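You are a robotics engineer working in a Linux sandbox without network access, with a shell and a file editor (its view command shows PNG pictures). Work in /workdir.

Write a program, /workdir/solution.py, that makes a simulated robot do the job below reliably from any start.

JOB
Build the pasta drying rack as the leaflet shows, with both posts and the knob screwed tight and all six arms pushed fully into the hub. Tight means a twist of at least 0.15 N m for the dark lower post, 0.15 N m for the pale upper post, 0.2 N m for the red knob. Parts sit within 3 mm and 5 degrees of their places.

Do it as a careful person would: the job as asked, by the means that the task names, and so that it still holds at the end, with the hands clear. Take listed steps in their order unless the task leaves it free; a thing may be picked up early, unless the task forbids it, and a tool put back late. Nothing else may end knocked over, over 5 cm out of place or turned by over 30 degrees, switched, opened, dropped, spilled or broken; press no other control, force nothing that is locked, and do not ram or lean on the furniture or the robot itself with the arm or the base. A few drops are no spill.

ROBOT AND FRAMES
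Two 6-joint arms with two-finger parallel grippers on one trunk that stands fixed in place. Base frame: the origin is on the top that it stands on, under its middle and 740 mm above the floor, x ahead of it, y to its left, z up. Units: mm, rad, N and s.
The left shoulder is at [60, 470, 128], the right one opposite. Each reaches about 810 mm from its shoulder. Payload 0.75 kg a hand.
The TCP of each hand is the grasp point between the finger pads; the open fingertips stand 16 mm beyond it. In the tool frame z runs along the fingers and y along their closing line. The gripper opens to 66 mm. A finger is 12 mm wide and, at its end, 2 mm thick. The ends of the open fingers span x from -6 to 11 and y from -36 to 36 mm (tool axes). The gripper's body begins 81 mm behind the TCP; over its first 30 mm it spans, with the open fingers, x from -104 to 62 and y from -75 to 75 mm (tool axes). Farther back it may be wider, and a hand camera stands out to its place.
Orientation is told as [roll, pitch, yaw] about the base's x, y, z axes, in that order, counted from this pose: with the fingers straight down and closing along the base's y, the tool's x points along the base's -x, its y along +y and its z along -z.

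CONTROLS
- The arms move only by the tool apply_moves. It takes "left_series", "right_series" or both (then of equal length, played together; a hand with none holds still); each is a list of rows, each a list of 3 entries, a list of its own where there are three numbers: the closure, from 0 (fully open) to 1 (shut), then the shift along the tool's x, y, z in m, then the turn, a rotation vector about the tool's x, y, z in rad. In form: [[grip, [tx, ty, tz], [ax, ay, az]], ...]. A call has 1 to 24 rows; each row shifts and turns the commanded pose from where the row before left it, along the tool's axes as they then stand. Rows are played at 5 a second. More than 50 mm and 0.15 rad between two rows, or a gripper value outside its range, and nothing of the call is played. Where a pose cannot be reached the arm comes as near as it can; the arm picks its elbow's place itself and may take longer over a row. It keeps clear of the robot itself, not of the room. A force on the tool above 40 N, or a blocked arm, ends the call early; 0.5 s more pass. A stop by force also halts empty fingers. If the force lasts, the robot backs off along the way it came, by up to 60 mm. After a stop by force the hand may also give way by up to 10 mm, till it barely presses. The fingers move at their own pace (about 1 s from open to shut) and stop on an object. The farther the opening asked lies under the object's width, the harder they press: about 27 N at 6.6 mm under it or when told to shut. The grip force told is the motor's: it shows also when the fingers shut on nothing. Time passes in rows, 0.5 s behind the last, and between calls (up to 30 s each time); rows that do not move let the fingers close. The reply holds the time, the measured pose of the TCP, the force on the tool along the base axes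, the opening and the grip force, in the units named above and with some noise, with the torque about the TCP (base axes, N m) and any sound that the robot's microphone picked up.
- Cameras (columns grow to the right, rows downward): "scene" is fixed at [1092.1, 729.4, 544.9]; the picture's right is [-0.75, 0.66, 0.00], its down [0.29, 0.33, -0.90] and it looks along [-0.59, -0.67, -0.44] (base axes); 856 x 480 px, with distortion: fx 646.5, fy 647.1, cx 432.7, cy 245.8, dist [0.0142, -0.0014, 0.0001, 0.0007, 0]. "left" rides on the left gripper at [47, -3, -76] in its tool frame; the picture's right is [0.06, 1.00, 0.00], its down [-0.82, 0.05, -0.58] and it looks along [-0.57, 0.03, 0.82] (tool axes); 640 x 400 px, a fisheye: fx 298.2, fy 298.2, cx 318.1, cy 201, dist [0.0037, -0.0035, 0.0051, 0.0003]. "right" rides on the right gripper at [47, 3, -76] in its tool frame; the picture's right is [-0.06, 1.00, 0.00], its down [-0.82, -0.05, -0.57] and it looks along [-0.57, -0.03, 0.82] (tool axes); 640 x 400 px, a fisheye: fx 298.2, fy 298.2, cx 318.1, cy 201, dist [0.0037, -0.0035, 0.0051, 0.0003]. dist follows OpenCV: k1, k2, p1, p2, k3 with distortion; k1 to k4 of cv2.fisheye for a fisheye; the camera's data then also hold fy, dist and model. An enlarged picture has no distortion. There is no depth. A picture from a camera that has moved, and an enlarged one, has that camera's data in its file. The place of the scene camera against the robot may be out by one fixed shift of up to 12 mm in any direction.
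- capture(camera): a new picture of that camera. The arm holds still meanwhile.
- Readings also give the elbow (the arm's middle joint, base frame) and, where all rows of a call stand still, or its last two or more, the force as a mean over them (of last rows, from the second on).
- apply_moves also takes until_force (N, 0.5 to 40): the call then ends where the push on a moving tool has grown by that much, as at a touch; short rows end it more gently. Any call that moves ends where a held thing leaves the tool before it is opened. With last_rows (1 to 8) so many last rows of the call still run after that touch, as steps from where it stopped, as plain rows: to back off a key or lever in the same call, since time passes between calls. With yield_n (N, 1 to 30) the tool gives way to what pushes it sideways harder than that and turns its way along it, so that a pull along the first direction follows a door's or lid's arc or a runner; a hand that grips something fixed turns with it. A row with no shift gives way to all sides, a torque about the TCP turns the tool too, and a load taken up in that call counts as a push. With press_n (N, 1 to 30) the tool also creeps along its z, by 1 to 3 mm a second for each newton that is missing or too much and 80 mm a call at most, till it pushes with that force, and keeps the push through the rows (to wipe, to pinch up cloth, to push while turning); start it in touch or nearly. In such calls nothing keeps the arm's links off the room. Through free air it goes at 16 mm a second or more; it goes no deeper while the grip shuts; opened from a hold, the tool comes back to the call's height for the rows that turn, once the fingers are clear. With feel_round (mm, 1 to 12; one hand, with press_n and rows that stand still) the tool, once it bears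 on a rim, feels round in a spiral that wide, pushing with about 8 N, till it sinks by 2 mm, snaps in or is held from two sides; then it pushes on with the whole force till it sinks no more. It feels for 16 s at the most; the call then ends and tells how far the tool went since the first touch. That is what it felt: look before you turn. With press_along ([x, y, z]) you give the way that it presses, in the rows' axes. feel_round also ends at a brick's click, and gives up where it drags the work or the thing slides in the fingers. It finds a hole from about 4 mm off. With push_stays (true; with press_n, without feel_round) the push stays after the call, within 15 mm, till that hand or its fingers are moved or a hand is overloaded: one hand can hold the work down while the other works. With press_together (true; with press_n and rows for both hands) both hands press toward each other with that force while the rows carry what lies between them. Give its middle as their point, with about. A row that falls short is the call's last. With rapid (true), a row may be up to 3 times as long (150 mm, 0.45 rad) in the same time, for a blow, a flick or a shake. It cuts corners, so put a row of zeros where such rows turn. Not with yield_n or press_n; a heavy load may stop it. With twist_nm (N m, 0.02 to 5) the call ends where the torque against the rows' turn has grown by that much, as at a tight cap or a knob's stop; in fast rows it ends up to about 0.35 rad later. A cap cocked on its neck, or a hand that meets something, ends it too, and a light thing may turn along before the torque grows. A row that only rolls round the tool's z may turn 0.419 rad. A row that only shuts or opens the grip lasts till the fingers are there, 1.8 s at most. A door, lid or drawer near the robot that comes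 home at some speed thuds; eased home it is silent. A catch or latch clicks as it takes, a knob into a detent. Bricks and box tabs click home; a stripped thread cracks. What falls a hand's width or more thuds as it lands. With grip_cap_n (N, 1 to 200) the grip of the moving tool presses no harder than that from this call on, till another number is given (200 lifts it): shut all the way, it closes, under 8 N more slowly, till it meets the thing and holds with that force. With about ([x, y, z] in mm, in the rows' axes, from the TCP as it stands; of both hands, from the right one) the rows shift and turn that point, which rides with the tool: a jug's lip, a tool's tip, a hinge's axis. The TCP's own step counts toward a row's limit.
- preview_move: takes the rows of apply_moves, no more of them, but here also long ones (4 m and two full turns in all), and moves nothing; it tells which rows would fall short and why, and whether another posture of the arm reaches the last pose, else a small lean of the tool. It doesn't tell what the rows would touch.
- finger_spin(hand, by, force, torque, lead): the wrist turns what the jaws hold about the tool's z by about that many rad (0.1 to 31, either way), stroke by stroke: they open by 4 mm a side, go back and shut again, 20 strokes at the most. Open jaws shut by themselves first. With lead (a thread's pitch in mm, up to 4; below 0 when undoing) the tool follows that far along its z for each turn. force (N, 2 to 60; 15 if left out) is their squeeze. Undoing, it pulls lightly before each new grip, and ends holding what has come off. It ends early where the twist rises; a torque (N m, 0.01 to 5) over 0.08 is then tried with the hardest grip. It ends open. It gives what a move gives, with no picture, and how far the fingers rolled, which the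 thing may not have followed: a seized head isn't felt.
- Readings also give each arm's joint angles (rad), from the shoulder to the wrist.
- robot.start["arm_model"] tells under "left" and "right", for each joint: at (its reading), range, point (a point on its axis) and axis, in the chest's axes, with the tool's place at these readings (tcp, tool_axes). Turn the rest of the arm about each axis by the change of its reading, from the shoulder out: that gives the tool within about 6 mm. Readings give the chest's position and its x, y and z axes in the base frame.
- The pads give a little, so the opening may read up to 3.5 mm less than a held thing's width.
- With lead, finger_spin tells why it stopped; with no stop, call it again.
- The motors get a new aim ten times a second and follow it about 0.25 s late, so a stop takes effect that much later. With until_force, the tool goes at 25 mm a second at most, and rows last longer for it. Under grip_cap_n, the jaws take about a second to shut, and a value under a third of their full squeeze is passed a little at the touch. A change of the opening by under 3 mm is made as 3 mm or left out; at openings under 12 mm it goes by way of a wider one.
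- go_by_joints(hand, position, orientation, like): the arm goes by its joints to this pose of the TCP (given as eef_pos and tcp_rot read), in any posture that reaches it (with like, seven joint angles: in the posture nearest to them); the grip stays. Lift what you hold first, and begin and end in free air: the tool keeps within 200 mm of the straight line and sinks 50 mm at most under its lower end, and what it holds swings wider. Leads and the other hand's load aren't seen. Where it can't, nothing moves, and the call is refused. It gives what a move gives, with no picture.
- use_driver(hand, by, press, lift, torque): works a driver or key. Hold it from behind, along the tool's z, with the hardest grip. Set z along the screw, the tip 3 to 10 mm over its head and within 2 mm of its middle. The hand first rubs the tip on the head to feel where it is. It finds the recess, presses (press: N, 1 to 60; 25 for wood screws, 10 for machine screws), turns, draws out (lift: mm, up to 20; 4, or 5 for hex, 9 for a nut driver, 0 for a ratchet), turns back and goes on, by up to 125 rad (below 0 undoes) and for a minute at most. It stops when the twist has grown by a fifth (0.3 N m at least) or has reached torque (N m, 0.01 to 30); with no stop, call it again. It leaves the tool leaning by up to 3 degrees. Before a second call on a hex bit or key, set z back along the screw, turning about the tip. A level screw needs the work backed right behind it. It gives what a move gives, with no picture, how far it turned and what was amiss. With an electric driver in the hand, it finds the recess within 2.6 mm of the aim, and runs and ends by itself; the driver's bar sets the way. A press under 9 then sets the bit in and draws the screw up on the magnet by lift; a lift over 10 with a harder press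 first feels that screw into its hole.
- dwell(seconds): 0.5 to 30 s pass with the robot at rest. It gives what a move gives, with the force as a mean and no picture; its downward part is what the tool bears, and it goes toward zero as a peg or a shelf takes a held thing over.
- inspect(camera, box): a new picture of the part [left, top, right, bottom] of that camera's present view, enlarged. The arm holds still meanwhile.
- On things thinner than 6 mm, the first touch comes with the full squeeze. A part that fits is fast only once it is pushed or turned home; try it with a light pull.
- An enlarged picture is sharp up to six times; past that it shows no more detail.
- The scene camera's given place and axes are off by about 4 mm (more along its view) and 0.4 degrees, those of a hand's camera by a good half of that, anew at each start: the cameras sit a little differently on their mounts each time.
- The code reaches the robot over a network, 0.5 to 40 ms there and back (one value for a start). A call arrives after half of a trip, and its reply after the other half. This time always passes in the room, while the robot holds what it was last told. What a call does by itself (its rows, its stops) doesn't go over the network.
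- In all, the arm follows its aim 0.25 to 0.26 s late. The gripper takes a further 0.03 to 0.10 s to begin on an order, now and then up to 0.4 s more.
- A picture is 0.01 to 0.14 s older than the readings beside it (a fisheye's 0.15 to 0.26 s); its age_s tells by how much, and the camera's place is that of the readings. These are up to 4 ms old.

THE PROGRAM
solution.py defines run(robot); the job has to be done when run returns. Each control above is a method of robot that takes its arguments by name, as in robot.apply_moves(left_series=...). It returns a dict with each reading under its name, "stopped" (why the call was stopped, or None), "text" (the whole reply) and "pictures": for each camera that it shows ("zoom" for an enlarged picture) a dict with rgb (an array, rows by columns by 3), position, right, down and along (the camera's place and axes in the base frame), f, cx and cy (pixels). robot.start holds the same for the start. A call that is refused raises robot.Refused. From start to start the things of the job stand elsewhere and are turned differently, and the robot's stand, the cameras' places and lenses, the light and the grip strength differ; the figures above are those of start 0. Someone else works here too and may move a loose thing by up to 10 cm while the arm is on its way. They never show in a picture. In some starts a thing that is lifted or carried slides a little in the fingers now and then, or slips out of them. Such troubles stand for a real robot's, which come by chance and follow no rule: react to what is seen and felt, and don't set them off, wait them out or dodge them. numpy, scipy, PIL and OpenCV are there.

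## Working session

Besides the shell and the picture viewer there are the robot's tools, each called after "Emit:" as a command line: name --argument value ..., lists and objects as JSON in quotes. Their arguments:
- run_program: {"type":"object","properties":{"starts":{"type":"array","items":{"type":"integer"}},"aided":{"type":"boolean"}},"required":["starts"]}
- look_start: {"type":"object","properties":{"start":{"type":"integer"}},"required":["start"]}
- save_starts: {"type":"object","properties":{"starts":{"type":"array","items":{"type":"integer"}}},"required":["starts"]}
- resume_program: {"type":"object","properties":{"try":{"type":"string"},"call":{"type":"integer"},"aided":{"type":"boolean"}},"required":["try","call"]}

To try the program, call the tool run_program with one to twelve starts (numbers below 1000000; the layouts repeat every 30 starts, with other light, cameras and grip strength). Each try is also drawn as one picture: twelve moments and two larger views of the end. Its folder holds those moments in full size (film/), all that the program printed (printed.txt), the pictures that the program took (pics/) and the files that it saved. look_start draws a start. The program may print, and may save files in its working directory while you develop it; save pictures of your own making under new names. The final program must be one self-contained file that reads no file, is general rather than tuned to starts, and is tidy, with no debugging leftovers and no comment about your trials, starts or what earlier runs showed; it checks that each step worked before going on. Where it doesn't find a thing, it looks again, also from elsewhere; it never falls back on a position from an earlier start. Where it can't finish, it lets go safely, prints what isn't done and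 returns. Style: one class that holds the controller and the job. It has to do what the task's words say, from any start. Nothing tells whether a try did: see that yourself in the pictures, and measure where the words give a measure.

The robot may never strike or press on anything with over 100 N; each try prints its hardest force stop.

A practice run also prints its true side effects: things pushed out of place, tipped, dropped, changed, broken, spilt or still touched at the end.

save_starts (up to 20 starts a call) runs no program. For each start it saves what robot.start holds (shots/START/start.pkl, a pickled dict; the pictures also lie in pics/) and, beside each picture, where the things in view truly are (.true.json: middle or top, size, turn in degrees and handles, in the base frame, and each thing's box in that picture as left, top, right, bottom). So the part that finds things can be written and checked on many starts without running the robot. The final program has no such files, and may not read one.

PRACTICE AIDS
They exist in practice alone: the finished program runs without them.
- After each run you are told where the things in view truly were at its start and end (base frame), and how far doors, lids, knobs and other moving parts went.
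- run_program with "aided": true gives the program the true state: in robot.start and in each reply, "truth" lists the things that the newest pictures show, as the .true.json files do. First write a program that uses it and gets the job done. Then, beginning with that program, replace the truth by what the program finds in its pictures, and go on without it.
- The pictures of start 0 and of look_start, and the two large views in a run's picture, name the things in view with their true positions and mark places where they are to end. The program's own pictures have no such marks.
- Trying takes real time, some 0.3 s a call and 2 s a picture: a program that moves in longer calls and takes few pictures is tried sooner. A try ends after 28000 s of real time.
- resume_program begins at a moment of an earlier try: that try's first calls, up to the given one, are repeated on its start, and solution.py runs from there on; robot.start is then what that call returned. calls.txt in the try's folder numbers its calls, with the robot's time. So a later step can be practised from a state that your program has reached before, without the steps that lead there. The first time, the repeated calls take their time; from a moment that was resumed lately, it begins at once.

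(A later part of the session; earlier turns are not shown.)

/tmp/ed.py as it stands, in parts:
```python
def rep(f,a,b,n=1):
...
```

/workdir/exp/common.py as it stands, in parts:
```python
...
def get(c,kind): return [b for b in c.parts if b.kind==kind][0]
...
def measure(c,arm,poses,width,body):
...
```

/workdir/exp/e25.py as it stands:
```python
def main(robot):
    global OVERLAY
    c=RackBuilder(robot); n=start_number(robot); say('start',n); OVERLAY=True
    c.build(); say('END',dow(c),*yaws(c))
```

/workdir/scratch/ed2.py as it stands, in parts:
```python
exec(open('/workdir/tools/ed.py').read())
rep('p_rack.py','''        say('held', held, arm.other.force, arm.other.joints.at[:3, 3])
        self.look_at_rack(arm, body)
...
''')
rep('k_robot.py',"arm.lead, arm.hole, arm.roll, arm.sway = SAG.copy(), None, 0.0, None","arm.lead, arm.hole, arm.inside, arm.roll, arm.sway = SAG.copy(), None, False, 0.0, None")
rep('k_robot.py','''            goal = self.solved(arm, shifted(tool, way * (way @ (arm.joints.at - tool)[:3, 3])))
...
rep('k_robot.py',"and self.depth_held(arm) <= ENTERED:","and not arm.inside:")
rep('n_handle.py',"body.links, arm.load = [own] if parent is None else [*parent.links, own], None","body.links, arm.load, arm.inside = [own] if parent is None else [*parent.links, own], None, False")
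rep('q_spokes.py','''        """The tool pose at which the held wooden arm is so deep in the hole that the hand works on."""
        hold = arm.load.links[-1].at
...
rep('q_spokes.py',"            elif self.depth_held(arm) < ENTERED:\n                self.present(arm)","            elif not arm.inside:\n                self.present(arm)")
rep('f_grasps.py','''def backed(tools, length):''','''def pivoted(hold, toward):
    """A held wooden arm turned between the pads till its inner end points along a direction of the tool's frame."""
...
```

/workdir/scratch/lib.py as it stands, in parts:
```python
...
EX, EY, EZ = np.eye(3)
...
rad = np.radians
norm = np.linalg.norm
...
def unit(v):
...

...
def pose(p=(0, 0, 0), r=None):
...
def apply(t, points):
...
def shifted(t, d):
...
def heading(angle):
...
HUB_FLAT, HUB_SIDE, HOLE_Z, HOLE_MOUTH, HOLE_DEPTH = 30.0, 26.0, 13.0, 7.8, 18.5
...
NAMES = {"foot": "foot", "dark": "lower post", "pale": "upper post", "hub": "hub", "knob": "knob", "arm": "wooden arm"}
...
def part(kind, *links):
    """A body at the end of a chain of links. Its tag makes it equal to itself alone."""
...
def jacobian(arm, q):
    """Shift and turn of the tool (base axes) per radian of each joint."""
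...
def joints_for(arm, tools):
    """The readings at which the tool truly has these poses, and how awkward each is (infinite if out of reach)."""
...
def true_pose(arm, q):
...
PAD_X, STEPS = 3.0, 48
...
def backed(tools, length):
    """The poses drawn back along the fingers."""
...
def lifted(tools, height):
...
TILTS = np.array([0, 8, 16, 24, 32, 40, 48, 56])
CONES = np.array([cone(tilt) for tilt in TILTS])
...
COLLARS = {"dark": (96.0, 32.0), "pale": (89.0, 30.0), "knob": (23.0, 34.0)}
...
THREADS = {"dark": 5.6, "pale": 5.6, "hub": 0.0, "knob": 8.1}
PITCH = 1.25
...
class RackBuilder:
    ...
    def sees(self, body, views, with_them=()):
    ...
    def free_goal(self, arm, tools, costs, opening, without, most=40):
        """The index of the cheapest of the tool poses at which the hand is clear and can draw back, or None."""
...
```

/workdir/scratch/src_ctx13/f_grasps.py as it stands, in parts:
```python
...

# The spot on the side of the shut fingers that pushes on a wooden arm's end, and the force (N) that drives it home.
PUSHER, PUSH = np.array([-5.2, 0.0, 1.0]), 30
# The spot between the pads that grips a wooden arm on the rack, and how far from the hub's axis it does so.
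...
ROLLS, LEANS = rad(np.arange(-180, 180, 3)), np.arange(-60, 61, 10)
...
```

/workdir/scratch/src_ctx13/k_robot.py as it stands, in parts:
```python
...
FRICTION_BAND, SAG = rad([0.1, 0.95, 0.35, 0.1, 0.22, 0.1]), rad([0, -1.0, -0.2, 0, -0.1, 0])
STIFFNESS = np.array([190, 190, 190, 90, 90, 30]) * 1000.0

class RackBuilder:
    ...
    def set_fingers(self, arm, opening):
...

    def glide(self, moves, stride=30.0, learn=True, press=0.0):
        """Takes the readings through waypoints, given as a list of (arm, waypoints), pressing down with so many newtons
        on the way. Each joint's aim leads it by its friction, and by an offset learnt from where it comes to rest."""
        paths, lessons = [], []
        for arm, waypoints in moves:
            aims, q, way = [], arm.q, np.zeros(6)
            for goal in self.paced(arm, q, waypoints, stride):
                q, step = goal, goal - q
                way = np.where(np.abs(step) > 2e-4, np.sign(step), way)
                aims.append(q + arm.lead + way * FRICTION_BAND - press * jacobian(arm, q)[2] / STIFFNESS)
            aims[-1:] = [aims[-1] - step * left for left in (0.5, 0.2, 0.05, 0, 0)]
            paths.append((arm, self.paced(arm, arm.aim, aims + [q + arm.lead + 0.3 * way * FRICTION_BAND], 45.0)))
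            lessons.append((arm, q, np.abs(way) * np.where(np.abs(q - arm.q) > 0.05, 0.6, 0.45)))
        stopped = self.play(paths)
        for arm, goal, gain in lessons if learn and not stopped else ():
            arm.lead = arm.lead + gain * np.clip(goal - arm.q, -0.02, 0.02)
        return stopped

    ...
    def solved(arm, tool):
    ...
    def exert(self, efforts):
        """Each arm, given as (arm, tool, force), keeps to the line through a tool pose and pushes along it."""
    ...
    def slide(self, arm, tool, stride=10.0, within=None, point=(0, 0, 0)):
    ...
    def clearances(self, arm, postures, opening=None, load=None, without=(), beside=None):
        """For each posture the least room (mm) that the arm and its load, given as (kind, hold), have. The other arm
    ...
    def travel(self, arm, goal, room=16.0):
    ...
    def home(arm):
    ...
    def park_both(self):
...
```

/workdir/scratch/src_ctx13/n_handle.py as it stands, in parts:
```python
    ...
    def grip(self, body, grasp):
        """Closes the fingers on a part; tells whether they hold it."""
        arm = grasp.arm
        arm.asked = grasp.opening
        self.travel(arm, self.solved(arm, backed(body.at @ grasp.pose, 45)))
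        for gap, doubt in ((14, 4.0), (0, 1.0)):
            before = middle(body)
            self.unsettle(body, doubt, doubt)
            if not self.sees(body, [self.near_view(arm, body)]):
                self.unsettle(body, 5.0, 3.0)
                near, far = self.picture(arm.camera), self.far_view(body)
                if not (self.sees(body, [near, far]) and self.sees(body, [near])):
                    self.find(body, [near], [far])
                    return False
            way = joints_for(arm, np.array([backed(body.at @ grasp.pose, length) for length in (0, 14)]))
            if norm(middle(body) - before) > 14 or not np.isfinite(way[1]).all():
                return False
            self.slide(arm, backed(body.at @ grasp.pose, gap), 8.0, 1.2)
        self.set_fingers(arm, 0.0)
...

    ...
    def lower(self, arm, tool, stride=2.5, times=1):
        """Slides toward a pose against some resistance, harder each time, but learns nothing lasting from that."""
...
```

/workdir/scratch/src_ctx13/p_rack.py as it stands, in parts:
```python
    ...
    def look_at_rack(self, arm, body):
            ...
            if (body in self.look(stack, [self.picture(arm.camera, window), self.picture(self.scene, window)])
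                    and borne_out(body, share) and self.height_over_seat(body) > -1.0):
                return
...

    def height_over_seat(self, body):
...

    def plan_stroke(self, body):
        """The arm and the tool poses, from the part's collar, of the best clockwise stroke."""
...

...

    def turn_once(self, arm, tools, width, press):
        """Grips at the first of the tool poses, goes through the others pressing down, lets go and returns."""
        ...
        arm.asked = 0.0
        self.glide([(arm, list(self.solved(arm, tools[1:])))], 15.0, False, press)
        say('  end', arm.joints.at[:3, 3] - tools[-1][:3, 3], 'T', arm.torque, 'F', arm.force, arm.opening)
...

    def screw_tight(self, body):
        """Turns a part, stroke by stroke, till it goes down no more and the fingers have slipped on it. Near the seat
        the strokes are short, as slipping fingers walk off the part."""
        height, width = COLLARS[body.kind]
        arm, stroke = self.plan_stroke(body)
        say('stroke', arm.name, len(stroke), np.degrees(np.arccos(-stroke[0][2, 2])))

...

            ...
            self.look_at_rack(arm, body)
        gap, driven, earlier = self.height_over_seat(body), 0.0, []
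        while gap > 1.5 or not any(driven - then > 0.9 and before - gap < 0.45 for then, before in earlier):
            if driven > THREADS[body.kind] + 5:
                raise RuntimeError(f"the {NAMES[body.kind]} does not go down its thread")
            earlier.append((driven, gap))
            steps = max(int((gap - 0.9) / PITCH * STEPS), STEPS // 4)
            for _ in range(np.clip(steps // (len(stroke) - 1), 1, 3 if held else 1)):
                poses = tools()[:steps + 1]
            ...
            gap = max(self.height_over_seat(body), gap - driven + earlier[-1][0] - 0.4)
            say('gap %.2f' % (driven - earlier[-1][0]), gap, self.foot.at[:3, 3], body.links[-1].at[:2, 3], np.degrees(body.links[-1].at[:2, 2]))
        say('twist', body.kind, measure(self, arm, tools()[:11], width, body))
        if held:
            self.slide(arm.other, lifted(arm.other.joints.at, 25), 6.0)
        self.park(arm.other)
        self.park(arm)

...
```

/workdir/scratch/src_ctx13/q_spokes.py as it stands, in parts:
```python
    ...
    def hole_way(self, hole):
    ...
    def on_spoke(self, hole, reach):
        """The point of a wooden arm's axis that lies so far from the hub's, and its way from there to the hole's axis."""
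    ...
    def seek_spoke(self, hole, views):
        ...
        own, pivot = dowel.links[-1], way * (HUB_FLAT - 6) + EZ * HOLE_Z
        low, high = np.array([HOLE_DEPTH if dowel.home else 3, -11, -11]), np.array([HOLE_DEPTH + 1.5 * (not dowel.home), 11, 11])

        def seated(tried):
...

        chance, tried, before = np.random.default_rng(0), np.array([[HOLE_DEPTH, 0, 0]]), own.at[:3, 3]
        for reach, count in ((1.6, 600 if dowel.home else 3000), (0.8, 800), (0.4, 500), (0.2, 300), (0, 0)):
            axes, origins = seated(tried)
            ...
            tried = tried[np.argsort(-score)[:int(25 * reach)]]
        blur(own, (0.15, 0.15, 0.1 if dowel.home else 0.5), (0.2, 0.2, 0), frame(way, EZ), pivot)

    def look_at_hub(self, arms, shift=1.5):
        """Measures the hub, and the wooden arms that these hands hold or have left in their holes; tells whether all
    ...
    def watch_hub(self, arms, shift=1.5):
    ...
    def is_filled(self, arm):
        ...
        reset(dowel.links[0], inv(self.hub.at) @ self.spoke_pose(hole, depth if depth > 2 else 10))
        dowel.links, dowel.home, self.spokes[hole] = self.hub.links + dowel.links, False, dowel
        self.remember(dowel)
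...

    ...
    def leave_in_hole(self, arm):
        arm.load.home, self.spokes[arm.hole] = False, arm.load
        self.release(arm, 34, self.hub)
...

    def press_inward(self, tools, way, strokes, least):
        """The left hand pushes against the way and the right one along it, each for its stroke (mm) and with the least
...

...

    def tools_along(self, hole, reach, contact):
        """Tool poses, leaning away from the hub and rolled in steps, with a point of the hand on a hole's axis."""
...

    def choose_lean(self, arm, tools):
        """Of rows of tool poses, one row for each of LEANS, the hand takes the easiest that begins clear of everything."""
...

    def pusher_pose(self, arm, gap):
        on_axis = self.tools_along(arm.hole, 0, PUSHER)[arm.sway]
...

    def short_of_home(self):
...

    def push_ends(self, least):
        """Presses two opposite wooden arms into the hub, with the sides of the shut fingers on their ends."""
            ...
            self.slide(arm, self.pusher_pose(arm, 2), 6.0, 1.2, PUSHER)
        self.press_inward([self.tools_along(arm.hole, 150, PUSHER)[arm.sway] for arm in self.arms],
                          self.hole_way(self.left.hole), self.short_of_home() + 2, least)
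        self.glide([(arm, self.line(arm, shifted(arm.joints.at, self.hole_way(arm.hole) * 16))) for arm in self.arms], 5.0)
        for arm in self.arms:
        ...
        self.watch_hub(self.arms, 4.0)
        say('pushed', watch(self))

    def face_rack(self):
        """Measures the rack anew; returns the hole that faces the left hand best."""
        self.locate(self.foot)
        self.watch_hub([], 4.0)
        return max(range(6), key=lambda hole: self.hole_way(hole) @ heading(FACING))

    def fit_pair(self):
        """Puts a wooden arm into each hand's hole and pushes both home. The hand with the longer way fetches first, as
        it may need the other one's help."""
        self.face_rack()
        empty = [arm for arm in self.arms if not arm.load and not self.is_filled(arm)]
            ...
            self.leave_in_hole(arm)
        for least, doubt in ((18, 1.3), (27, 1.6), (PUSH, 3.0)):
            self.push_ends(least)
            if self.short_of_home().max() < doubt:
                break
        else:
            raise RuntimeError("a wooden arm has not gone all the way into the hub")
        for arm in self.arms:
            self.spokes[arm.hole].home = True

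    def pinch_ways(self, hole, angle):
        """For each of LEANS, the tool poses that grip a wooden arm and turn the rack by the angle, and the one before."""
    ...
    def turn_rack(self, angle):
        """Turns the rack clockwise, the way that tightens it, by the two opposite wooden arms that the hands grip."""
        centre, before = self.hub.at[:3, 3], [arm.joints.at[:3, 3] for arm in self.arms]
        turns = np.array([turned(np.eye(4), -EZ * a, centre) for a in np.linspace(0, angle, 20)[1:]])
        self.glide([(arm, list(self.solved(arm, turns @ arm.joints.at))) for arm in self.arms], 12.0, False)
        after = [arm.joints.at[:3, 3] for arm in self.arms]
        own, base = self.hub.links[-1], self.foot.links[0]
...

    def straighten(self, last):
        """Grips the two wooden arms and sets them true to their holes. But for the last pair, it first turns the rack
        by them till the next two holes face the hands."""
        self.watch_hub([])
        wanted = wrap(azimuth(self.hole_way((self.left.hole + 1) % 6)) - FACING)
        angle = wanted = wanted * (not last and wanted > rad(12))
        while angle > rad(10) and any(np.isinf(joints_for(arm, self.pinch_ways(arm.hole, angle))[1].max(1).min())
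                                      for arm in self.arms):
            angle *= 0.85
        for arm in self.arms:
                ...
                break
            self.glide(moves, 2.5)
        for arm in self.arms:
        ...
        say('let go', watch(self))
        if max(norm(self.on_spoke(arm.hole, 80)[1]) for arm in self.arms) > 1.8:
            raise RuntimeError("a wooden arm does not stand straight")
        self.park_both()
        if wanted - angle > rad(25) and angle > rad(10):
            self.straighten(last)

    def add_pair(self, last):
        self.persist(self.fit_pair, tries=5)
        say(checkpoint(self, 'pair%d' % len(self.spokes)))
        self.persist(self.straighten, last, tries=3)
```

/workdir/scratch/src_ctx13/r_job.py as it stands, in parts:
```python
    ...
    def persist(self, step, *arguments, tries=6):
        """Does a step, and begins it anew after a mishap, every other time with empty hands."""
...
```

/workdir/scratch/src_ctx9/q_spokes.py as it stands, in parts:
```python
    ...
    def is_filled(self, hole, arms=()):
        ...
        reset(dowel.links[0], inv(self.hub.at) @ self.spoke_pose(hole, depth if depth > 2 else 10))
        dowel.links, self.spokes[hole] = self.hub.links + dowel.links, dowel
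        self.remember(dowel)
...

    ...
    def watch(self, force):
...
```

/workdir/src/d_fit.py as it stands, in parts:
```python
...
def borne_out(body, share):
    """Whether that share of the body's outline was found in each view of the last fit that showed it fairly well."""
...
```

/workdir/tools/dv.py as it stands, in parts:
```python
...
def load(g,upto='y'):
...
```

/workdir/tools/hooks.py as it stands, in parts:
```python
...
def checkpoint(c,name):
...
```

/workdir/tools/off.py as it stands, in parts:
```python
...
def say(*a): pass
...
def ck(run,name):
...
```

```bash
cd /workdir; for s in 95 38; do echo $s; grep -E "\] (gap|stroke|held|DONE|TROUBLE)" runs/030_start$s/log.txt | cut -c1-100 | awk '/gap/{g[++n]=$0; next} {for(i=(n>7?n-6:1);i<=n;i++)print g[i]; n=0; print}' | sed -n '1,42p'; done
```

```text
95
[143] stroke right 14 48.00
[147] held False [-0.2 -0.6 -1.8] [282.07 526.27 251.95]
[221] gap 0.34 1.75 [428.88  70.98  -0.72] [-0.19  0.09] [-0.09  0.03]
[227] gap 0.34 1.54 [429.11  70.31  -0.74] [-0.18  0.12] [-0.08  0.05]
[232] gap 0.34 1.14 [428.    70.61  -0.76] [-0.19  0.11] [-0.09  0.05]
[241] gap 0.31 0.82 [424.74  69.71  -0.76] [-0.19  0.06] [-0.1   0.06]
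[249] gap 0.31 0.84 [412.98  66.72  -0.77] [-0.22  0.03] [-0.11  0.04]
[255] gap 0.31 0.60 [401.84  61.83  -0.82] [-0.29 -0.06] [-0.2  -0.05]
[261] gap 0.31 0.87 [392.9   55.54  -0.8 ] [-0.24 -0.1 ] [-0.17  0.02]
[264] DONE dark 0.87 [([398.0, 53.0, 81.0], 109.0, 0, [24.0, 137.0])] None
[333] stroke right 16 48.00
[337] held False [ 1.5  0.9 -0.6] [280.13 525.73 252.23]
[395] gap 0.39 0.94 [395.16  49.34  -1.14] [-0.18 -0.03] [0.09 0.32]
[401] gap 0.31 0.60 [396.24  48.16  -1.14] [-0.17 -0.03] [0.09 0.29]
[407] gap 0.31 0.28 [397.12  47.33  -1.15] [-0.17 -0.04] [0.1  0.27]
[412] gap 0.31 -0.07 [398.14  46.01  -1.15] [-0.17 -0.04] [0.11 0.27]
[417] gap 0.31 -0.09 [397.5   36.57  -1.14] [-0.17 -0.09] [0.13 0.31]
[426] gap 0.31 -0.18 [381.64  29.25  -1.15] [-0.17 -0.09] [0.12 0.35]
[435] gap 0.31 -0.07 [368.01  17.95  -1.15] [-0.17 -0.09] [0.21 0.29]
[438] DONE pale 0.79 [([374.0, 16.0, 193.0], -19.0, 0, [124.0, 261.0])] None
[486] DONE hub 0.93 [([374.0, 16.0, 232.0], -141.0, 0, [214.0, 250.0])] None
[531] stroke right 18 56.00
[535] held False [1.5 0.2 0. ] [280.63 526.3  253.55]
[605] gap 0.44 1.64 [373.22  13.29  -0.9 ] [-0.22  0.3 ] [0.06 0.18]
[610] gap 0.44 1.17 [373.15  13.38  -0.93] [-0.26  0.31] [0.06 0.15]
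[614] gap 0.31 0.84 [373.05  13.28  -0.93] [-0.18  0.35] [0.12 0.12]
[618] gap 0.31 0.53 [373.16  12.6   -0.92] [-0.    0.41] [0.16 0.13]
[622] gap 0.31 0.29 [373.94  10.06  -0.93] [0.04 0.47] [0.14 0.11]
[628] gap 0.31 0.31 [375.     5.37  -0.92] [0.05 0.49] [0.12 0.09]
[636] gap 0.31 0.61 [363.3  -10.21  -0.94] [0.16 0.8 ] [0.31 0.18]
[639] DONE knob 1.54 [([364.0, -15.0, 267.0], -106.0, 0, [250.0, 283.0])] None
[767] TROUBLE straighten the left hand does not get to a wooden arm Traceback (most recent call last
[772] TROUBLE straighten the left hand does not get to a wooden arm Traceback (most recent call last
[775] TROUBLE straighten the left hand does not get to a wooden arm 
[775] TROUBLE add_pair the left hand does not get to a wooden arm Traceback (most recent call last):
[870] TROUBLE straighten the left hand does not get to a wooden arm Traceback (most recent call last
[875] TROUBLE straighten the left hand does not get to a wooden arm Traceback (most recent call last
[878] TROUBLE straighten the left hand does not get to a wooden arm 
[878] TROUBLE add_pair the left hand does not get to a wooden arm Traceback (most recent call last):
38
[108] stroke right 20 16.00
[112] held False [ 1.6 -0.3  0.5] [287.15 514.8  256.49]
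[179] gap 0.49 1.25 [400.16  -2.61  -0.23] [-0.21  0.1 ] [-0.1   0.12]
[184] gap 0.34 0.90 [400.07  -2.37  -0.23] [-0.19  0.1 ] [-0.07  0.08]
[190] gap 0.31 0.49 [399.27  -2.66  -0.25] [-0.18  0.11] [-0.04  0.06]
[196] gap 0.31 0.23 [398.97  -4.38  -0.25] [-0.17  0.09] [-0.03  0.04]
[201] gap 0.31 0.19 [398.44  -7.42  -0.24] [-0.17  0.08] [-0.06  0.05]
[209] gap 0.31 0.03 [396.71 -12.02  -0.26] [-0.16  0.03] [-0.04 -0.  ]
[217] gap 0.31 0.02 [392.47 -14.99  -0.27] [-0.14  0.  ] [-0.02 -0.03]
[220] DONE dark 0.02 [([395.0, -15.0, 81.0], -151.0, 0, [24.0, 137.0])] None
[266] stroke right 17 24.00
[274] held True [ 2.5 -1.  14.2] [410.09  43.18  37.94]
[290] gap 1.25 4.81 [393.31 -15.69  -0.5 ] [-0.26 -0.12] [-0.09 -0.05]
[311] gap 1.25 3.61 [392.79 -15.49  -0.53] [-0.23 -0.28] [-0.08 -0.08]
[327] gap 1.25 2.37 [392.47 -15.06  -0.55] [-0.21 -0.37] [-0.09 -0.07]
[336] gap 1.25 1.29 [392.48 -15.31  -0.57] [-0.16 -0.43] [-0.1  -0.02]
[340] gap 0.36 1.33 [391.58 -18.03  -0.57] [-0.13 -0.47] [-0.1  -0.02]
[346] gap 0.42 1.52 [383.33 -22.28  -0.59] [-0.08 -0.47] [-0.1  -0.01]
[353] gap 0.42 1.76 [370.65 -23.96  -0.6 ] [-0.1  -0.42] [-0.06  0.03]
[360] TROUBLE add_to_rack the fingers have lost the part that they were turning Traceback (most rece
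[365] TROUBLE add_to_rack the right arm was stopped on its way Traceback (most recent call last):
[370] stroke right 46 0.00
[380] held True [-5.8  8.  12.3] [373.23   3.39  38.09]
[387] gap 0.31 0.98 [358.19 -56.52   0.02] [-0.22 -0.01] [-0.05 -0.03]
[391] gap 0.31 1.03 [353.18 -53.26   0.03] [-0.2  -0.02] [-0.06 -0.05]
[396] gap 0.31 1.11 [347.01 -52.37   0.02] [-0.17 -0.02] [-0.09 -0.04]
[402] DONE pale 1.13 [([349.0, -52.0, 193.0], 51.0, 0, [124.0, 261.0])] None
[458] DONE hub 0.97 [([349.0, -51.0, 232.0], 40.0, 0, [214.0, 250.0])] None
[532] stroke right 18 16.00
[540] held True [-6.9  9.1 10.6] [364.27   6.84  38.34]
[602] gap 1.33 2.34 [347.43 -53.97  -0.25] [-0.12 -0.03] [-0.17  0.12]
[619] gap 1.33 1.02 [347.81 -53.75  -0.29] [-0.13 -0.06] [-0.18  0.11]
[625] gap 0.31 0.82 [347.93 -53.94  -0.24] [-0.14 -0.03] [-0.18  0.13]
[630] gap 0.31 0.11 [347.79 -53.44  -0.31] [-0.19  0.02] [-0.25  0.17]
[635] gap 0.31 0.31 [348.08 -53.95  -0.28] [-0.19 -0.05] [-0.24  0.15]
[639] gap 0.31 0.30 [348.14 -54.03  -0.3 ] [-0.21 -0.1 ] [-0.23  0.14]
[645] gap 0.31 0.35 [348.01 -54.03  -0.29] [-0.24 -0.1 ] [-0.21  0.14]
[650] DONE knob 1.32 [([347.0, -53.0, 267.0], 146.0, 0, [250.0, 283.0])] None
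```

```bash
cd /workdir; cat > scratch/walk.py <<'E'
import re,glob,numpy as np
num=r'-?\d+\.?\d*'
for f in sorted(glob.glob('runs/030_*/log.txt'))+sorted(glob.glob('runs/029_*/log.txt'))+sorted(glob.glob('runs/028_*/log.txt')):
    out=[]; G=[]
    for l in open(f):
        if '] stroke' in l: st=l.split()[2][0]+l.split()[3]+'t'+l.split()[4].split('.')[0]; G=[]
        elif '] held' in l: h='H' if 'True' in l else 'u'
        elif '] gap' in l: G.append([float(x) for x in re.findall(num,l.split('gap')[1])][:4])
        elif '] DONE' in l and 'hub' not in l[:18] and G:
            G=np.array(G); d=np.linalg.norm(np.diff(G[:,2:],axis=0),axis=1)
            out.append('%s %s%s g%.1f [%s]'%(l.split()[2][0],st,h,G[-1,1],' '.join('%.0f'%x for x in d[-6:])))
    print(f[5:17].replace('start',''),' | '.join(out))
E
python3 scratch/walk.py
```

```text
030_100 d l20t16u g0.2 [0 0 0 1 5 8] | p l19t32H g0.8 [0 1 0 1 0 0] | k l18t48H g0.1 [0 0 0 0 0 0]
030_101 d r17t24u g0.5 [3 1 2 5 10 12] | p r19t40H g0.5 [0 0 0 0 2 5]
030_104 d r17t24u g0.5 [0 0 0 0 7 11] | p r18t40H g0.2 [1 1 0 4 0 1] | k r17t48H g0.2 [0 0 0 3 0 0]
030_106 d l19t16u g0.7 [0 0 0 0 1 5] | p l19t40H g0.5 [1 0 0 0 1 1] | k l17t48H g0.1 [0 0 0 0 0 0]
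030_107 d l18t32u g0.7 [1 2 0 2 4 10] | p l19t48H g0.7 [5 3 0 2 3 0] | k l16t48H g0.3 [0 2 0 0 6 2]
030_109 d r19t16u g0.8 [0 1 1 1 0 4] | p r19t40H g-0.1 [1 0 1 1 0 1] | k r17t48H g0.3 [0 0 0 0 4 4]
030_38/ d r20t16u g0.0 [0 1 2 3 5 5] | p r46t0H g1.1 [6 6] | k r18t16H g0.3 [0 0 1 1 0 0]
030_61/ d r19t24u g0.1 [0 0 1 2 7 12] | p r19t32H g1.2 [0 0 0 0 1] | k r17t40H g0.4 [0 0 0 0 7 2]
030_66/ d l17t24u g0.6 [1 1 1 0 7 9] | p l18t40H g0.4 [1 0 1 1 4 2] | k l17t48H g0.1 [1 0 0 0 1 0]
030_67/ d l18t32u g0.8 [0 3 2 10 14 12] | p l17t24H g0.5 [0 0 1 0 0 0] | k l18t48H g0.3 [0 0 0 0 0 0]
030_92/ d r18t32H g0.6 [0 0 0 0 0 0] | p l18t40H g0.0 [0 0 0 0 0 0] | k l16t40H g0.3 [0 0 0 0 0 0]
030_95/ d r14t48u g0.9 [1 1 3 12 12 11] | p r16t48u g-0.1 [2 1 2 9 17 18] | k r18t56u g0.6 [0 0 1 3 5 19]
029_38/ d r21t16u g0.8 [0 1 0 0 2 0] | p r19t40H g-0.3 [0 1 0 1 1 2] | k r19t56H g0.1 [0 0 0 1 1 1]
029_60/ d r17t32u g0.8 [3 0 0 1 0 13] | p r18t32H g0.7 [0 1 1 0 1 0] | k r17t48H g0.1 [2 1 0 0 0 1]
029_61/ d r17t16u g0.1 [0 0 0 6 8 8] | p r18t32H g0.8 [0 0 0 1 1 2] | k r18t48H g0.4 [0 0 0 0 0 0]
029_63/ d r17t16u g0.5 [1 0 1 6 8 6] | p r17t24H g1.0 [1 1 0 0 1 0] | k r18t48H g0.2 [0 1 0 0 0 5]
029_64/ d l17t24u g0.6 [2 0 1 0 0 9] | p l18t40H g-0.2 [1 0 1 2 1 1] | k l16t48H g0.2 [1 0 1 0 0 1]
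029_66/ d r18t24u g0.7 [1 0 0 4 12 10] | p r20t16H g0.7 [0 0 0 0 0 9] | k r17t24H g0.1 [0 0 0 3 1 2]
029_67/ 
029_69/ d l21t16u g0.9 [0 0 0 1 9 11] | p l20t24H g0.4 [0 0 0 0 0 0] | k l20t48H g0.2 [1 1 0 0 3 1]
029_72/ d l19t24u g0.5 [2 0 0 1 4 9] | p l19t40H g0.2 [1 1 0 0 0 0] | k l19t56H g0.2 [0 0 0 0 1 0]
029_73/ d l19t40H g0.6 [1 0 0 0 1 1] | p l20t40H g0.4 [0 1 0 0 0 0] | k l17t40H g0.1 [0 0 0 0 0 0]
029_75/ d r46t0u g0.5 [3 2 0 0 1 1] | p r46t0H g0.6 [0 1] | k r21t24H g0.0 [0 0 0 1 0 0]
029_78/ d r21t16u g0.6 [1 0 0 0 1 5] | p r19t32H g0.5 [0 1 0 1 0 0] | k r18t48H g0.1 [0 0 0 0 1 0]
028_30/ d r18t24u g0.5 [0 1 0 0 4 14] | p r19t40H g0.7 [0 0 2 11] | k r19t56H g0.4 [0 0 0 0 0 8]
028_34/ d l18t16u g0.4 [1 0 0 0 14 3] | p l20t40H g0.7 [] | k l18t56H g0.2 [1 0 0 0 0 9]
028_36/ d l18t32H g0.7 [0 1 0 3] | p r18t48H g0.5 [0 1 1 2] | k r16t48H g0.3 [0 0 0 0 0 0]
028_37/ d l16t16u g0.1 [2 1 0 1 11 11] | p l19t40H g0.6 [2 2 1 1] | k l18t56H g0.1 [2 1 1 0 1 1]
028_38/ d l19t16u g0.7 [1 4 1 4 9 10] | p l17t24H g0.4 [1 1 0 0 0 1] | k l16t40H g0.5 [0 0 1 2 2 9]
028_41/ d l17t16u g0.6 [1 0 0 5 14 9] | p l17t24H g0.6 [0 1 1 0] | k l17t40H g0.3 [0 0 0 0 0 7]
028_42/ d l17t24u g0.8 [0 0 0 0 12 11] | p l19t48H g0.3 [1 1 0 2] | k l16t48H g0.3 [1 0 0 0 0 6]
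028_43/ d l17t24u g0.4 [0 0 0 0 10 17] | p l19t24H g0.9 [] | k l19t48H g-0.1 [0 0 0 0 0 7]
028_45/ d r46t0u g0.2 [0 2 4 0 9 1]
028_46/ d l20t16u g0.5 [3 1 1 9 14 11] | p l18t24H g0.7 [1 0 0 1] | k l20t56H g0.5 [0 1 0 1 8]
028_48/ d l18t16u g0.7 [0 0 0 0 8 9] | p l19t40H g0.2 [1 1 1 2] | k l17t48H g0.2 [8 3 4 1 3 4]
028_49/ d r18t32H g0.4 [0 0 0 0] | p r17t40H g0.6 [1 0 0 1] | k r16t48H g0.3 [0 0 0 1 0 0]
```

```bash
cd /workdir; python3 - <<'E'
exec(open('/workdir/tools/ed.py').read())
# grip leniency
rep('n_handle.py','''if not (self.sees(body, [near, far]) and self.sees(body, [near])):''','''if not (self.sees(body, [near, far]) and (borne_out(body, 0.45) or self.sees(body, [near]))):''')
# stiffness, press toward a point
rep('k_robot.py','np.array([190, 190, 190, 90, 90, 30])','np.array([155, 190, 190, 75, 90, 30])')
rep('k_robot.py','''    def glide(self, moves, stride=30.0, learn=True, press=0.0):
        """Takes the readings through waypoints, given as a list of (arm, waypoints), pressing down with so many newtons
        on the way. Each joint's aim leads it by its friction, and by an offset learnt from where it comes to rest."""''','''    def glide(self, moves, stride=30.0, learn=True, press=0.0, toward=(0, 0, 0)):
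        """Takes the readings through waypoints, given as a list of (arm, waypoints), pressing toward a point with so
        many newtons. Each joint's aim leads it by its friction, and by an offset learnt from where it comes to rest."""''')
rep('k_robot.py','''                aims.append(q + arm.lead + way * FRICTION_BAND - press * jacobian(arm, q)[2] / STIFFNESS)
''','''                push = press * unit(toward - true_pose(arm, q)[:3, 3]) @ jacobian(arm, q)[:3] if press else 0
                aims.append(q + arm.lead + way * FRICTION_BAND + push / STIFFNESS)
''')
rep('p_rack.py','15.0, False, press)','15.0, False, press, self.foot.at[:3, 3])')
rep('p_rack.py','self.height_over_seat(body) > -1.0):','self.height_over_seat(body) > -1.0 - max(self.rise, 0)):')
s=open('/workdir/src/p_rack.py').read()
a=s.index('    def plan_stroke'); b=s.index('    def turn_once')
s=s[:a]+'''    def best_stroke(self, arm, body):
        """What an arm's best clockwise stroke is worth, and its tool poses from the part's collar."""
        height, width = COLLARS[body.kind]
        tools, options = pose(apply(body.at, EZ * height)) @ CONES, [(0, None)]
        q, costs = joints_for(arm, tools)
        costs = np.maximum(costs, joints_for(arm, backed(tools, 8))[1])
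        for t, up in np.ndindex(costs.shape[:2]):
            usable = costs[t, up] < 5.5
            if usable.sum() > 5:
                usable[usable] = self.clearances(arm, q[t, up, usable], width + 24, without=[body]) > 5
            joined = usable & np.roll(usable, 1) & (np.abs(q[t, up] - np.roll(q[t, up], 1, 0)).max(1) < 0.5)
            for first in np.flatnonzero(usable & ~joined):
                steps = (first + np.arange(STEPS)) % STEPS
                steps = steps[:1 + np.argmin(np.r_[joined[steps[1:]], False])]
                options.append(((len(steps) - 1) / (1 + TILTS[t] / 40), CONES[t, up, steps]))
        return max(options, key=lambda option: option[0])

    def plan_strokes(self, body):
        """The arm that turns a part and its stroke, if it can be such that the other hand holds the foot meanwhile."""
        collar, options = pose(apply(body.at, EZ * COLLARS[body.kind][0])), []
        for arm in self.arms:
            worth, stroke = self.best_stroke(arm, body)
            if worth > 2.5:
                held = self.plan_hold(arm.other, self.solved(arm, collar @ stroke[::2])) is not None
                options.append((worth * (1 + held), arm, stroke))
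        if not options:
            raise RuntimeError(f"no hand can turn the {NAMES[body.kind]}")
        return max(options, key=lambda option: option[0])[1:]

    def plan_hold(self, arm, beside):
        """A tool pose with a fingertip on the foot, clear of the other arm's postures; or None."""
        places = [pose(self.foot.at[:3, 3] + heading(rad(a) * arm.side) * 52 + EZ * 25) for a in range(40, 181, 20)]
        tools = (np.array(places)[:, None] @ backed(CONES[2:].reshape(-1, 4, 4), 13)).reshape(-1, 4, 4)
        tilts = np.arccos(-tools[:, 2, 2])
        apart = norm((backed(tools, 110) - self.foot.at)[:, :2, 3], axis=1)
        costs = np.maximum(joints_for(arm, lifted(tools, -15))[1], joints_for(arm, lifted(tools, 25))[1])
        costs += tilts ** 2 + 8 * np.exp(-apart / 50)
        order = np.argsort(costs)[:np.isfinite(costs).sum()]
        for some in (order[first:first + 20] for first in range(0, len(order), 20)):
            room = np.min([self.clearances(arm, joints_for(arm, lifted(tools[some], z))[0], 0, None, [self.foot], beside)
                           for z in (0, 25)], axis=0)
            if room.max() > 11:
                return tools[some[np.argmax(room > 11)]]
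        return None

    def hold_foot(self, arm, beside):
        """Presses a fingertip on the foot, clear of the other arm's postures; tells whether a way was found."""
        tool = self.plan_hold(arm, beside)
        if tool is not None:
            self.set_fingers(arm, 0.0)
            self.travel(arm, self.solved(arm, lifted(tool, 22)))
            self.slide(arm, lifted(tool, 6), 8.0, 3.0)
            self.lower(arm, lifted(tool, -16), 5.0)
        return tool is not None

'''+s[b:]
open('/workdir/src/p_rack.py','w').write(s)
rep('p_rack.py','self.plan_stroke(body)','self.plan_strokes(body)')
rep('p_rack.py','''        """Turns a part, stroke by stroke, till it goes down no more and the fingers have slipped on it. Near the seat
        the strokes are short, as slipping fingers walk off the part."""''','''        """Turns a part, stroke by stroke, till it goes down no more and the fingers slip on it or the heavy foot turns
        along. Near the seat the strokes are short, as slipping fingers walk off the part and a turning foot wanders."""''')
rep('p_rack.py','''        gap, driven, earlier = self.height_over_seat(body), 0.0, []
        while gap > 1.5 or not any(driven - then > 0.9 and before - gap < 0.45 for then, before in earlier):
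            if driven > THREADS[body.kind] + 5:
                raise RuntimeError(f"the {NAMES[body.kind]} does not go down its thread")
            earlier.append((driven, gap))
            steps = max(int((gap - 0.9) / PITCH * STEPS), STEPS // 4)
''','''        gap, driven, earlier, wandered = self.height_over_seat(body), 0.0, [], 0
        while gap > 1.5 or not any(driven - then > 0.9 and before - gap < 0.45 for then, before in earlier):
            if driven > THREADS[body.kind] + 5:
                raise RuntimeError(f"the {NAMES[body.kind]} does not go down its thread")
            earlier.append((driven, gap))
            steps, site = max(int((gap - 0.9) / PITCH * STEPS), STEPS // 4), self.foot.at[:3, 3]
''')
rep('p_rack.py','''body.links[-1].at[:2, 3], np.degrees(body.links[-1].at[:2, 2]))
        say('twist', body.kind, measure(self, arm, tools()[:11], width, body))
''','''body.links[-1].at[:2, 3], np.degrees(body.links[-1].at[:2, 2]))
            wandered += earlier[-1][1] < 1.6 and norm(self.foot.at[:3, 3] - site) > 6.5
            if wandered > (body is self.knob):
                break
''')
E
cat > scratch/t_stroke.py <<'E'
exec(open('/workdir/tools/off.py').read())
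for run in ['030_start95','030_start38','030_start67']:
  for name in ('dark','pale','knob'):
    c=ck(run,name); b=getattr(c,name); t=time.time(); out=[]
    collar=pose(apply(b.at,EZ*COLLARS[name][0]))
    for arm in c.arms:
        w,s=c.best_stroke(arm,b)
        out.append('%s %.1f %s'%(arm.name,w,s is not None and c.plan_hold(arm.other,c.solved(arm,collar@s[::2])) is not None))
    print(run,name,c.foot.at[:2,3],out,'%.1fs'%(time.time()-t))
E
python3 scratch/t_stroke.py
```

```text
030_start95 dark [392.9   55.54] ['left 3.5 True', 'right 8.3 False'] 0.3s
030_start95 pale [368.01  17.95] ['left 4.5 True', 'right 9.4 False'] 0.3s
030_start95 knob [363.3  -10.21] ['left 3.8 True', 'right 8.6 False'] 0.3s
030_start38 dark [392.47 -14.99] ['left 10.7 False', 'right 45.0 False'] 11.6s
030_start38 pale [347.01 -52.37] ['left 7.7 True', 'right 45.0 True'] 0.5s
030_start38 knob [348.01 -54.03] ['left 6.7 True', 'right 13.6 True'] 0.4s
030_start67 dark [386.43   8.63] ['left 45.0 False', 'right 3.5 True'] 0.7s
030_start67 pale [387.27   9.25] ['left 10.0 True', 'right 5.0 True'] 0.4s
030_start67 knob [389.5   12.45] ['left 8.2 True', 'right 4.6 True'] 0.3s
```

```bash
cd /workdir; python3 - <<'E'
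exec(open('/workdir/tools/ed.py').read())
rep('p_rack.py','worth * (1 + held)','worth * (1 + 2 * held)')
f='q_spokes.py'
rep(f,'''        low, high = np.array([HOLE_DEPTH if dowel.home else 3, -11, -11]), np.array([HOLE_DEPTH + 1.5 * (not dowel.home), 11, 11])
''','''        low, high = np.array([3, -11, -11]), np.array([HOLE_DEPTH + 1.5, 11, 11])
''')
rep(f,'(1.6, 600 if dowel.home else 3000)','(1.6, 3000)')
rep(f,'(0.15, 0.15, 0.1 if dowel.home else 0.5)','(0.15, 0.15, 0.5)')
rep(f,'dowel.links, dowel.home, self.spokes[hole] = self.hub.links + dowel.links, False, dowel','dowel.links, self.spokes[hole] = self.hub.links + dowel.links, dowel')
rep(f,'arm.load.home, self.spokes[arm.hole] = False, arm.load','self.spokes[arm.hole] = arm.load')
s=open('/workdir/src/'+f).read()
a=s.index('    def press_inward'); b=s.index('    def tools_along')
s=s[:a]+'''    def press_inward(self, most):
        """The hands push toward each other along the holes' axis, harder whenever they stall, till they read so many
        newtons, and at the end less again. A hand that drives the other one back eases off, so the rack stays put."""
        def push(forces):
            return self.exert([(arm, shifted(tool, offset), -self.hole_way(arm.hole) * force)
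                               for arm, tool, offset, force in zip(self.arms, tools, offsets, forces)])

        def from_axis():
            misses = np.array([apply(tool, PUSHER) - apply(arm.joints.at, PUSHER) for arm, tool in zip(self.arms, tools)])
            return misses @ self.hole_way(self.left.hole) * [1, -1], misses - np.outer(misses @ way, way)

        tools, way = [self.tools_along(arm.hole, 150, PUSHER)[arm.sway] for arm in self.arms], self.hole_way(self.left.hole)
        start, gone, farthest, offsets = from_axis()[0], np.zeros(2), np.zeros(2), np.zeros((2, 3))
        level, caps, strokes = 6, np.full(2, float(PUSH)), self.short_of_home()
        for _ in range(36):
            forces = np.minimum(level - np.clip(0.6 * (farthest - gone - 1), 0, 5)[::-1], caps)
            stopped, (along, across) = push(forces), from_axis()
            gone, advance = along - start, (along - start - gone).sum()
            farthest, offsets = np.maximum(farthest, gone), np.clip(offsets + 0.6 * across, -10, 10)
            say('push', forces, gone, strokes, [round(float(norm(a.force))) for a in self.arms], 'across', across.round(1).tolist(), 'off', norm(offsets, axis=1))
            if stopped or (farthest - gone).max() > 14 or (gone - strokes).max() > 22 or level >= caps.max() and advance < 0.4:
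                break
            caps = np.where([norm(arm.force) > most for arm in self.arms], np.minimum(caps, level), caps)
            level += 2.5 * (advance < 1.2)
        for share in (0.7, 0.4, 0.15) if not stopped else ():
            offsets *= share
            push(forces * share)
        self.glide([(arm, [arm.q]) for arm in self.arms])

'''+s[b:]
a=s.index('    def choose_lean'); b=s.index('    def pusher_pose')
s=s[:a]+'''    def free_lean(self, arm, tools):
        """Of rows of tool poses, one row for each of LEANS, the easiest that begins clear of everything; or None."""
        costs = joints_for(arm, tools)[1].max(1) + (LEANS / 50) ** 2
        return self.free_goal(arm, tools[:, 0], costs, 34, [self.spokes[arm.hole]])

    def choose_lean(self, arm, tools):
        arm.sway, arm.asked = self.free_lean(arm, tools), 34
        if arm.sway is None:
            raise RuntimeError(f"the {arm.name} hand does not get to a wooden arm")

'''+s[b:]
open('/workdir/src/'+f,'w').write(s)
rep(f,'def push_ends(self, least):','def push_ends(self, most):')
rep(f,'''        self.press_inward([self.tools_along(arm.hole, 150, PUSHER)[arm.sway] for arm in self.arms],
                          self.hole_way(self.left.hole), self.short_of_home() + 2, least)
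''','''        self.press_inward(most)
''')
rep(f,'''        say('pushed', watch(self))
''','''        say('pushed', watch(self))

    def drive_home(self):
        """Pushes a pair of wooden arms till both are seen to be fully in, or nearly so and going no deeper."""
        for most in (31, 33, 35, 37, 37):
            before = self.short_of_home()
            self.push_ends(most)
            short = self.short_of_home()
            if short.max() < 0.9 or short.max() < 1.6 and (before - short).max() < 0.5:
                return
        raise RuntimeError("a wooden arm has not gone all the way into the hub")
''')
rep(f,'''        for least, doubt in ((18, 1.3), (27, 1.6), (PUSH, 3.0)):
            self.push_ends(least)
            if self.short_of_home().max() < doubt:
                break
        else:
            raise RuntimeError("a wooden arm has not gone all the way into the hub")
        for arm in self.arms:
            self.spokes[arm.hole].home = True
''','''        self.drive_home()
''')
rep(f,'''        self.glide([(arm, list(self.solved(arm, turns @ arm.joints.at))) for arm in self.arms], 12.0, False)
''','''        self.glide([(arm, list(self.solved(arm, turns @ arm.joints.at))) for arm in self.arms], 12.0, False, KEEP_IN, centre)
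''')
rep(f,'''        centre, before = self.hub.at[:3, 3], [arm''','''        centre, before = apply(self.hub.at, EZ * HOLE_Z), [arm''')
rep(f,'''        while angle > rad(10) and any(np.isinf(joints_for(arm, self.pinch_ways(arm.hole, angle))[1].max(1).min())
                                      for arm in self.arms):
''','''        while angle > rad(10) and any(self.free_lean(arm, self.pinch_ways(arm.hole, angle)) is None for arm in self.arms):
''')
rep(f,'self.glide(moves, 2.5)','self.glide(moves, 2.5, True, KEEP_IN, apply(self.hub.at, EZ * HOLE_Z))')
rep(f,'''        if max(norm(self.on_spoke(arm.hole, 80)[1]) for arm in self.arms) > 1.8:
            raise RuntimeError("a wooden arm does not stand straight")
        self.park_both()
        if wanted - angle > rad(25) and angle > rad(10):
            self.straighten(last)

    def add_pair(self, last):
        self.persist(self.fit_pair, tries=5)
        say(checkpoint(self, 'pair%d' % len(self.spokes)))
        self.persist(self.straighten, last, tries=3)
''','''        return wanted - angle < rad(25) or angle <= rad(10)

    def finish_pair(self, last):
        """Straightens a pair of wooden arms, and pushes again on those that this has loosened."""
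        for _ in range(6):
            turned_enough = self.straighten(last)
            bend = max(norm(self.on_spoke(arm.hole, 80)[1]) for arm in self.arms)
            if self.short_of_home().max() > 1.6 or bend > 2.6:
                self.drive_home()
            elif bend < 1.8 and turned_enough:
                self.park_both()
                return
        raise RuntimeError("a wooden arm does not stand straight")

    def add_pair(self, last):
        self.persist(self.fit_pair, tries=5)
        say(checkpoint(self, 'pair%d' % len(self.spokes)))
        self.persist(self.finish_pair, last, tries=3)
''')
rep(f,'''        by them till the next two holes face the hands."""''','''        by them toward where the next two holes face the hands; tells whether they are as near there as they get."""''')
rep('f_grasps.py','''# The spot on the side of the shut fingers that pushes on a wooden arm's end, and the force (N) that drives it home.
PUSHER, PUSH = np.array([-5.2, 0.0, 1.0]), 30''','''# The spot on the side of the shut fingers that pushes on a wooden arm's end; the most force (N) that drives it home, and
# the force that keeps it in while it is gripped.
PUSHER, PUSH, KEEP_IN = np.array([-5.2, 0.0, 1.0]), 33.5, 6.0''')
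E
grep -n "home" src/q_spokes.py src/r_job.py | head; sed -n '/def exert/,/return self.play/p' src/k_robot.py
```

```text
src/q_spokes.py:261:        level, caps, strokes = 6, np.full(2, float(PUSH)), self.short_of_home()
src/q_spokes.py:297:    def short_of_home(self):
src/q_spokes.py:317:    def drive_home(self):
src/q_spokes.py:320:            before = self.short_of_home()
src/q_spokes.py:322:            short = self.short_of_home()
src/q_spokes.py:334:        """Puts a wooden arm into each hand's hole and pushes both home. The hand with the longer way fetches first, as
src/q_spokes.py:351:        self.drive_home()
src/q_spokes.py:417:            if self.short_of_home().max() > 1.6 or bend > 2.6:
src/q_spokes.py:418:                self.drive_home()
    def exert(self, efforts):
        """Each arm, given as (arm, tool, force), keeps to the line through a tool pose and pushes along it."""
        paths = []
        for arm, tool, force in efforts:
            way = unit(force)
            goal, cost = joints_for(arm, shifted(tool, way * (way @ (arm.joints.at - tool)[:3, 3])))
            goal = goal if np.isfinite(cost) else arm.q
            slope = jacobian(arm, goal)
            onward = np.clip(np.linalg.solve(slope, np.r_[way, 0, 0, 0]) / 0.0005, -1, 1)
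            aim = goal + arm.lead + onward * FRICTION_BAND + force @ slope[:3] / STIFFNESS
            paths.append((arm, list(np.linspace(arm.aim, aim, 4)[1:]) + [aim] * 2))
        return self.play(paths)
```

```bash
cd /workdir; python3 - <<'E'
exec(open('/workdir/tools/ed.py').read())
f='q_spokes.py'
rep(f,'''            caps = np.where([norm(arm.force) > most for arm in self.arms], np.minimum(caps, level), caps)
''','''            if max(norm(arm.force) for arm in self.arms) > most:
                caps = np.minimum(caps, level + np.array([9 * (norm(arm.force) <= most) for arm in self.arms]))
''')
rep(f,'''        return wanted - angle < rad(25) or angle <= rad(10)
''','''        self.park_both()
        return wanted - angle < rad(25) or angle <= rad(10)
''')
rep(f,'''            elif bend < 1.8 and turned_enough:
                self.park_both()
                return
''','''            elif bend < 1.8 and turned_enough:
                return
''')
rep(f,'''        self.watch_hub([])
        wanted =''','''        self.look_at_hub([])
        wanted =''')
E
cat tools/mock.py | head -120; python3 tools/build.py exp/e25.py; time tools/mocks.sh 0 3
```

```text
# kinematic smoke test: python3 tools/mock.py N [func]   (solution.py must be built)
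import sys,os,pickle,time
MD=os.environ.get('MOCKDIR','/workdir/scratch/mock'); os.makedirs(MD,exist_ok=True); os.chdir(MD)
exec(compile(open('/workdir/solution.py').read(),'/workdir/solution.py','exec'))
if 'truth_bodies' not in globals(): exec(open('/workdir/tools/draw.py').read())
exec(open('/workdir/tools/fake.py').read())
n=int(sys.argv[1]); C,T=fake(n%100); add_loose(C,T,n//100); C.foot.links[0].at[:3,:3]=np.eye(3); C.place_parts(); C.rack=[C.foot]
for b in C.parts:
    if b.kind=='hub' or b.kind=='foot': pass
class Mock:
    Refused=KeyError
    def __init__(s): s.start=C.robot.start; s.cmd={a.name:a.q+SAG for a in C.arms}; s.q={a.name:a.q.copy() for a in C.arms}; s.op={a.name:66.0 for a in C.arms}; s.t=0; s.n=0; s.width=30
    def reply(s):
        r={'stopped':None,'text':''}; s.n+=1
        for a in C.arms:
            q=s.q[a.name]; t=forward(a,q); k=a.name+'_'
            r.update({k+'eef_pos':t[:3,3],k+'tcp_rot':Rotation.from_matrix(t[:3,:3]@DOWN).as_euler('xyz'),k+'joint angles':np.insert(q*a.sign,2,0),k+'ft_force':[0,0,0],k+'torque':[0,0,0],k+'opening':s.op[a.name],k+'grasp_force':0})
        return r
    def apply_moves(s,left_series=None,right_series=None,**kw):
        for a,rows in zip(C.arms,(left_series,right_series)):
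            if rows:
                assert len(rows)<=24; t=forward(a,s.cmd[a.name])
                for g,d,v in rows:
                    assert 0<=g<=1 and norm(d)<=.05 and norm(v)<=.15,(d,v); t=t@pose(np.array(d)*1000,turn(v)); g0=inverse(a,t)[0]-SAG; s.q[a.name]=np.clip(s.q[a.name],g0-FRICTION_BAND,g0+FRICTION_BAND)
                q=inverse(a,t)[0]; assert norm(forward(a,q)-t)<.01,'unreachable'; s.cmd[a.name]=q; s.op[a.name]=66*(1-g) if g<1 else s.width-1
        s.t+=.5+.2*len(left_series or right_series); return s.reply()
    def dwell(s,**k): return s.reply()
    def capture(s,**k): return s.reply()
M=Mock(); C.robot=M
for a in C.arms: a.aim=a.q+SAG
RackBuilder.survey=lambda s:None; RackBuilder.picture=lambda s,*a,**k:None
RackBuilder.look=lambda s,b,v:(s.place_parts(),[setattr(x,'support',np.array([[50,50]])) for x in b],list(b))[2]
RackBuilder.find=lambda s,b,*a,**k:(s.knows(b) or s.remember(b),True)[1]
_g=RackBuilder.grip
def grip(s,b,g): M.width=g.width; return _g(s,b,g)
RackBuilder.grip=grip
_t=RackBuilder.turn_once
def turn_once(s,a,tools,w,p):
    M.width=w; _t(s,a,tools,w,p); b=s.rack[-1]; b.links[-1].at[2,3]-=min(PITCH*(len(tools)-1)/STEPS,max(0,s.height_over_seat(b)-.3)); s.place_parts()
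RackBuilder.turn_once=turn_once
_e=RackBuilder.exert
NEED=(0,0,5,0,1,2)
def caught(a): return getattr(a.load,'tw',0)>=NEED[a.hole]
def exert(s,eff):
    for a,tool,f in eff:
        if a.load:
            now=s.depth_held(a); d=max(now,8.5) if caught(a) else 18.5
            s.glide([(a,s.line(a,s.tool_for(a,d)))]); a.least=min(getattr(a,'least',99),s.clearances(a,[a.q])[0] if 0 else 99); continue
        for h,d in s.spokes.items():
            if s.hole_way(h)@f<-.9*norm(f) and s.tip_in_hole(d,h)[2]<18.5: d.links[-1].at[:3,3]-=HOLES[h]*min(3,18.51-s.tip_in_hole(d,h)[2])
    if eff[0][0].load:
        P=[arm_points(a,a.q,12) for a in s.arms]; D=norm(P[0][0][:,None]-P[1][0],axis=2)-P[0][1][:,None]-P[1][1]; GAPS.append(D.min()); return None
    return _e(s,[(a,t,f*.02) for a,t,f in eff])
GAPS=[]
RackBuilder.exert=exert
_d=RackBuilder.try_depth
def try_depth(s,a,d,w=0):
    M.width=12; now=s.depth_held(a)
    return _d(s,a,(max(now,6.3) if now>6 else d) if caught(a) else d,w)
_w=RackBuilder.twist
def twist(s,a):
    r=_w(s,a); a.load.tw=getattr(a.load,'tw',0)+1; say('twisted',a.name,np.degrees(a.roll)); return r
RackBuilder.try_depth=try_depth; RackBuilder.twist=twist; dow=lambda c:''
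_s=RackBuilder.straighten; ONCE=[3*(n%2)]
def straighten(s,last):
    M.width=12
    if ONCE[0]: ONCE[0]-=1; raise RuntimeError('mock')
    return _s(s,last)
RackBuilder.straighten=straighten
checkpoint=lambda *a:None; tt=lambda *a:[]
_R=RackBuilder; t0=time.time()
class Fac:
    def __call__(s,r): return C
    def __getattr__(s,k): return getattr(_R,k)
RackBuilder=Fac(); run(M); print(n,'sim',round(M.t),'calls',M.n,'real',round(time.time()-t0),'hand gap',np.round(min(GAPS or [0])))
if len(sys.argv)>2: exec(open('/workdir/'+sys.argv[2]).read())
0 sim 1656 calls 654 real 30 hand gap 35.0 [28] explore right 1 0.1s; 
3 sim 1819 calls 746 real 24 hand gap 35.0 [411] TROUBLE finish_pair mock Traceback (most recent call last):;RuntimeError: mock;[415] TROUBLE finish_pair mock Traceback (most recent call last):;RuntimeError: mock;[417] TROUBLE finish_pair mock ;[417] TROUBLE add_pair mock Traceback (most recent call last):;RuntimeError: mock; 
real	0m30.949s
user	0m54.021s
sys	0m0.447s
```

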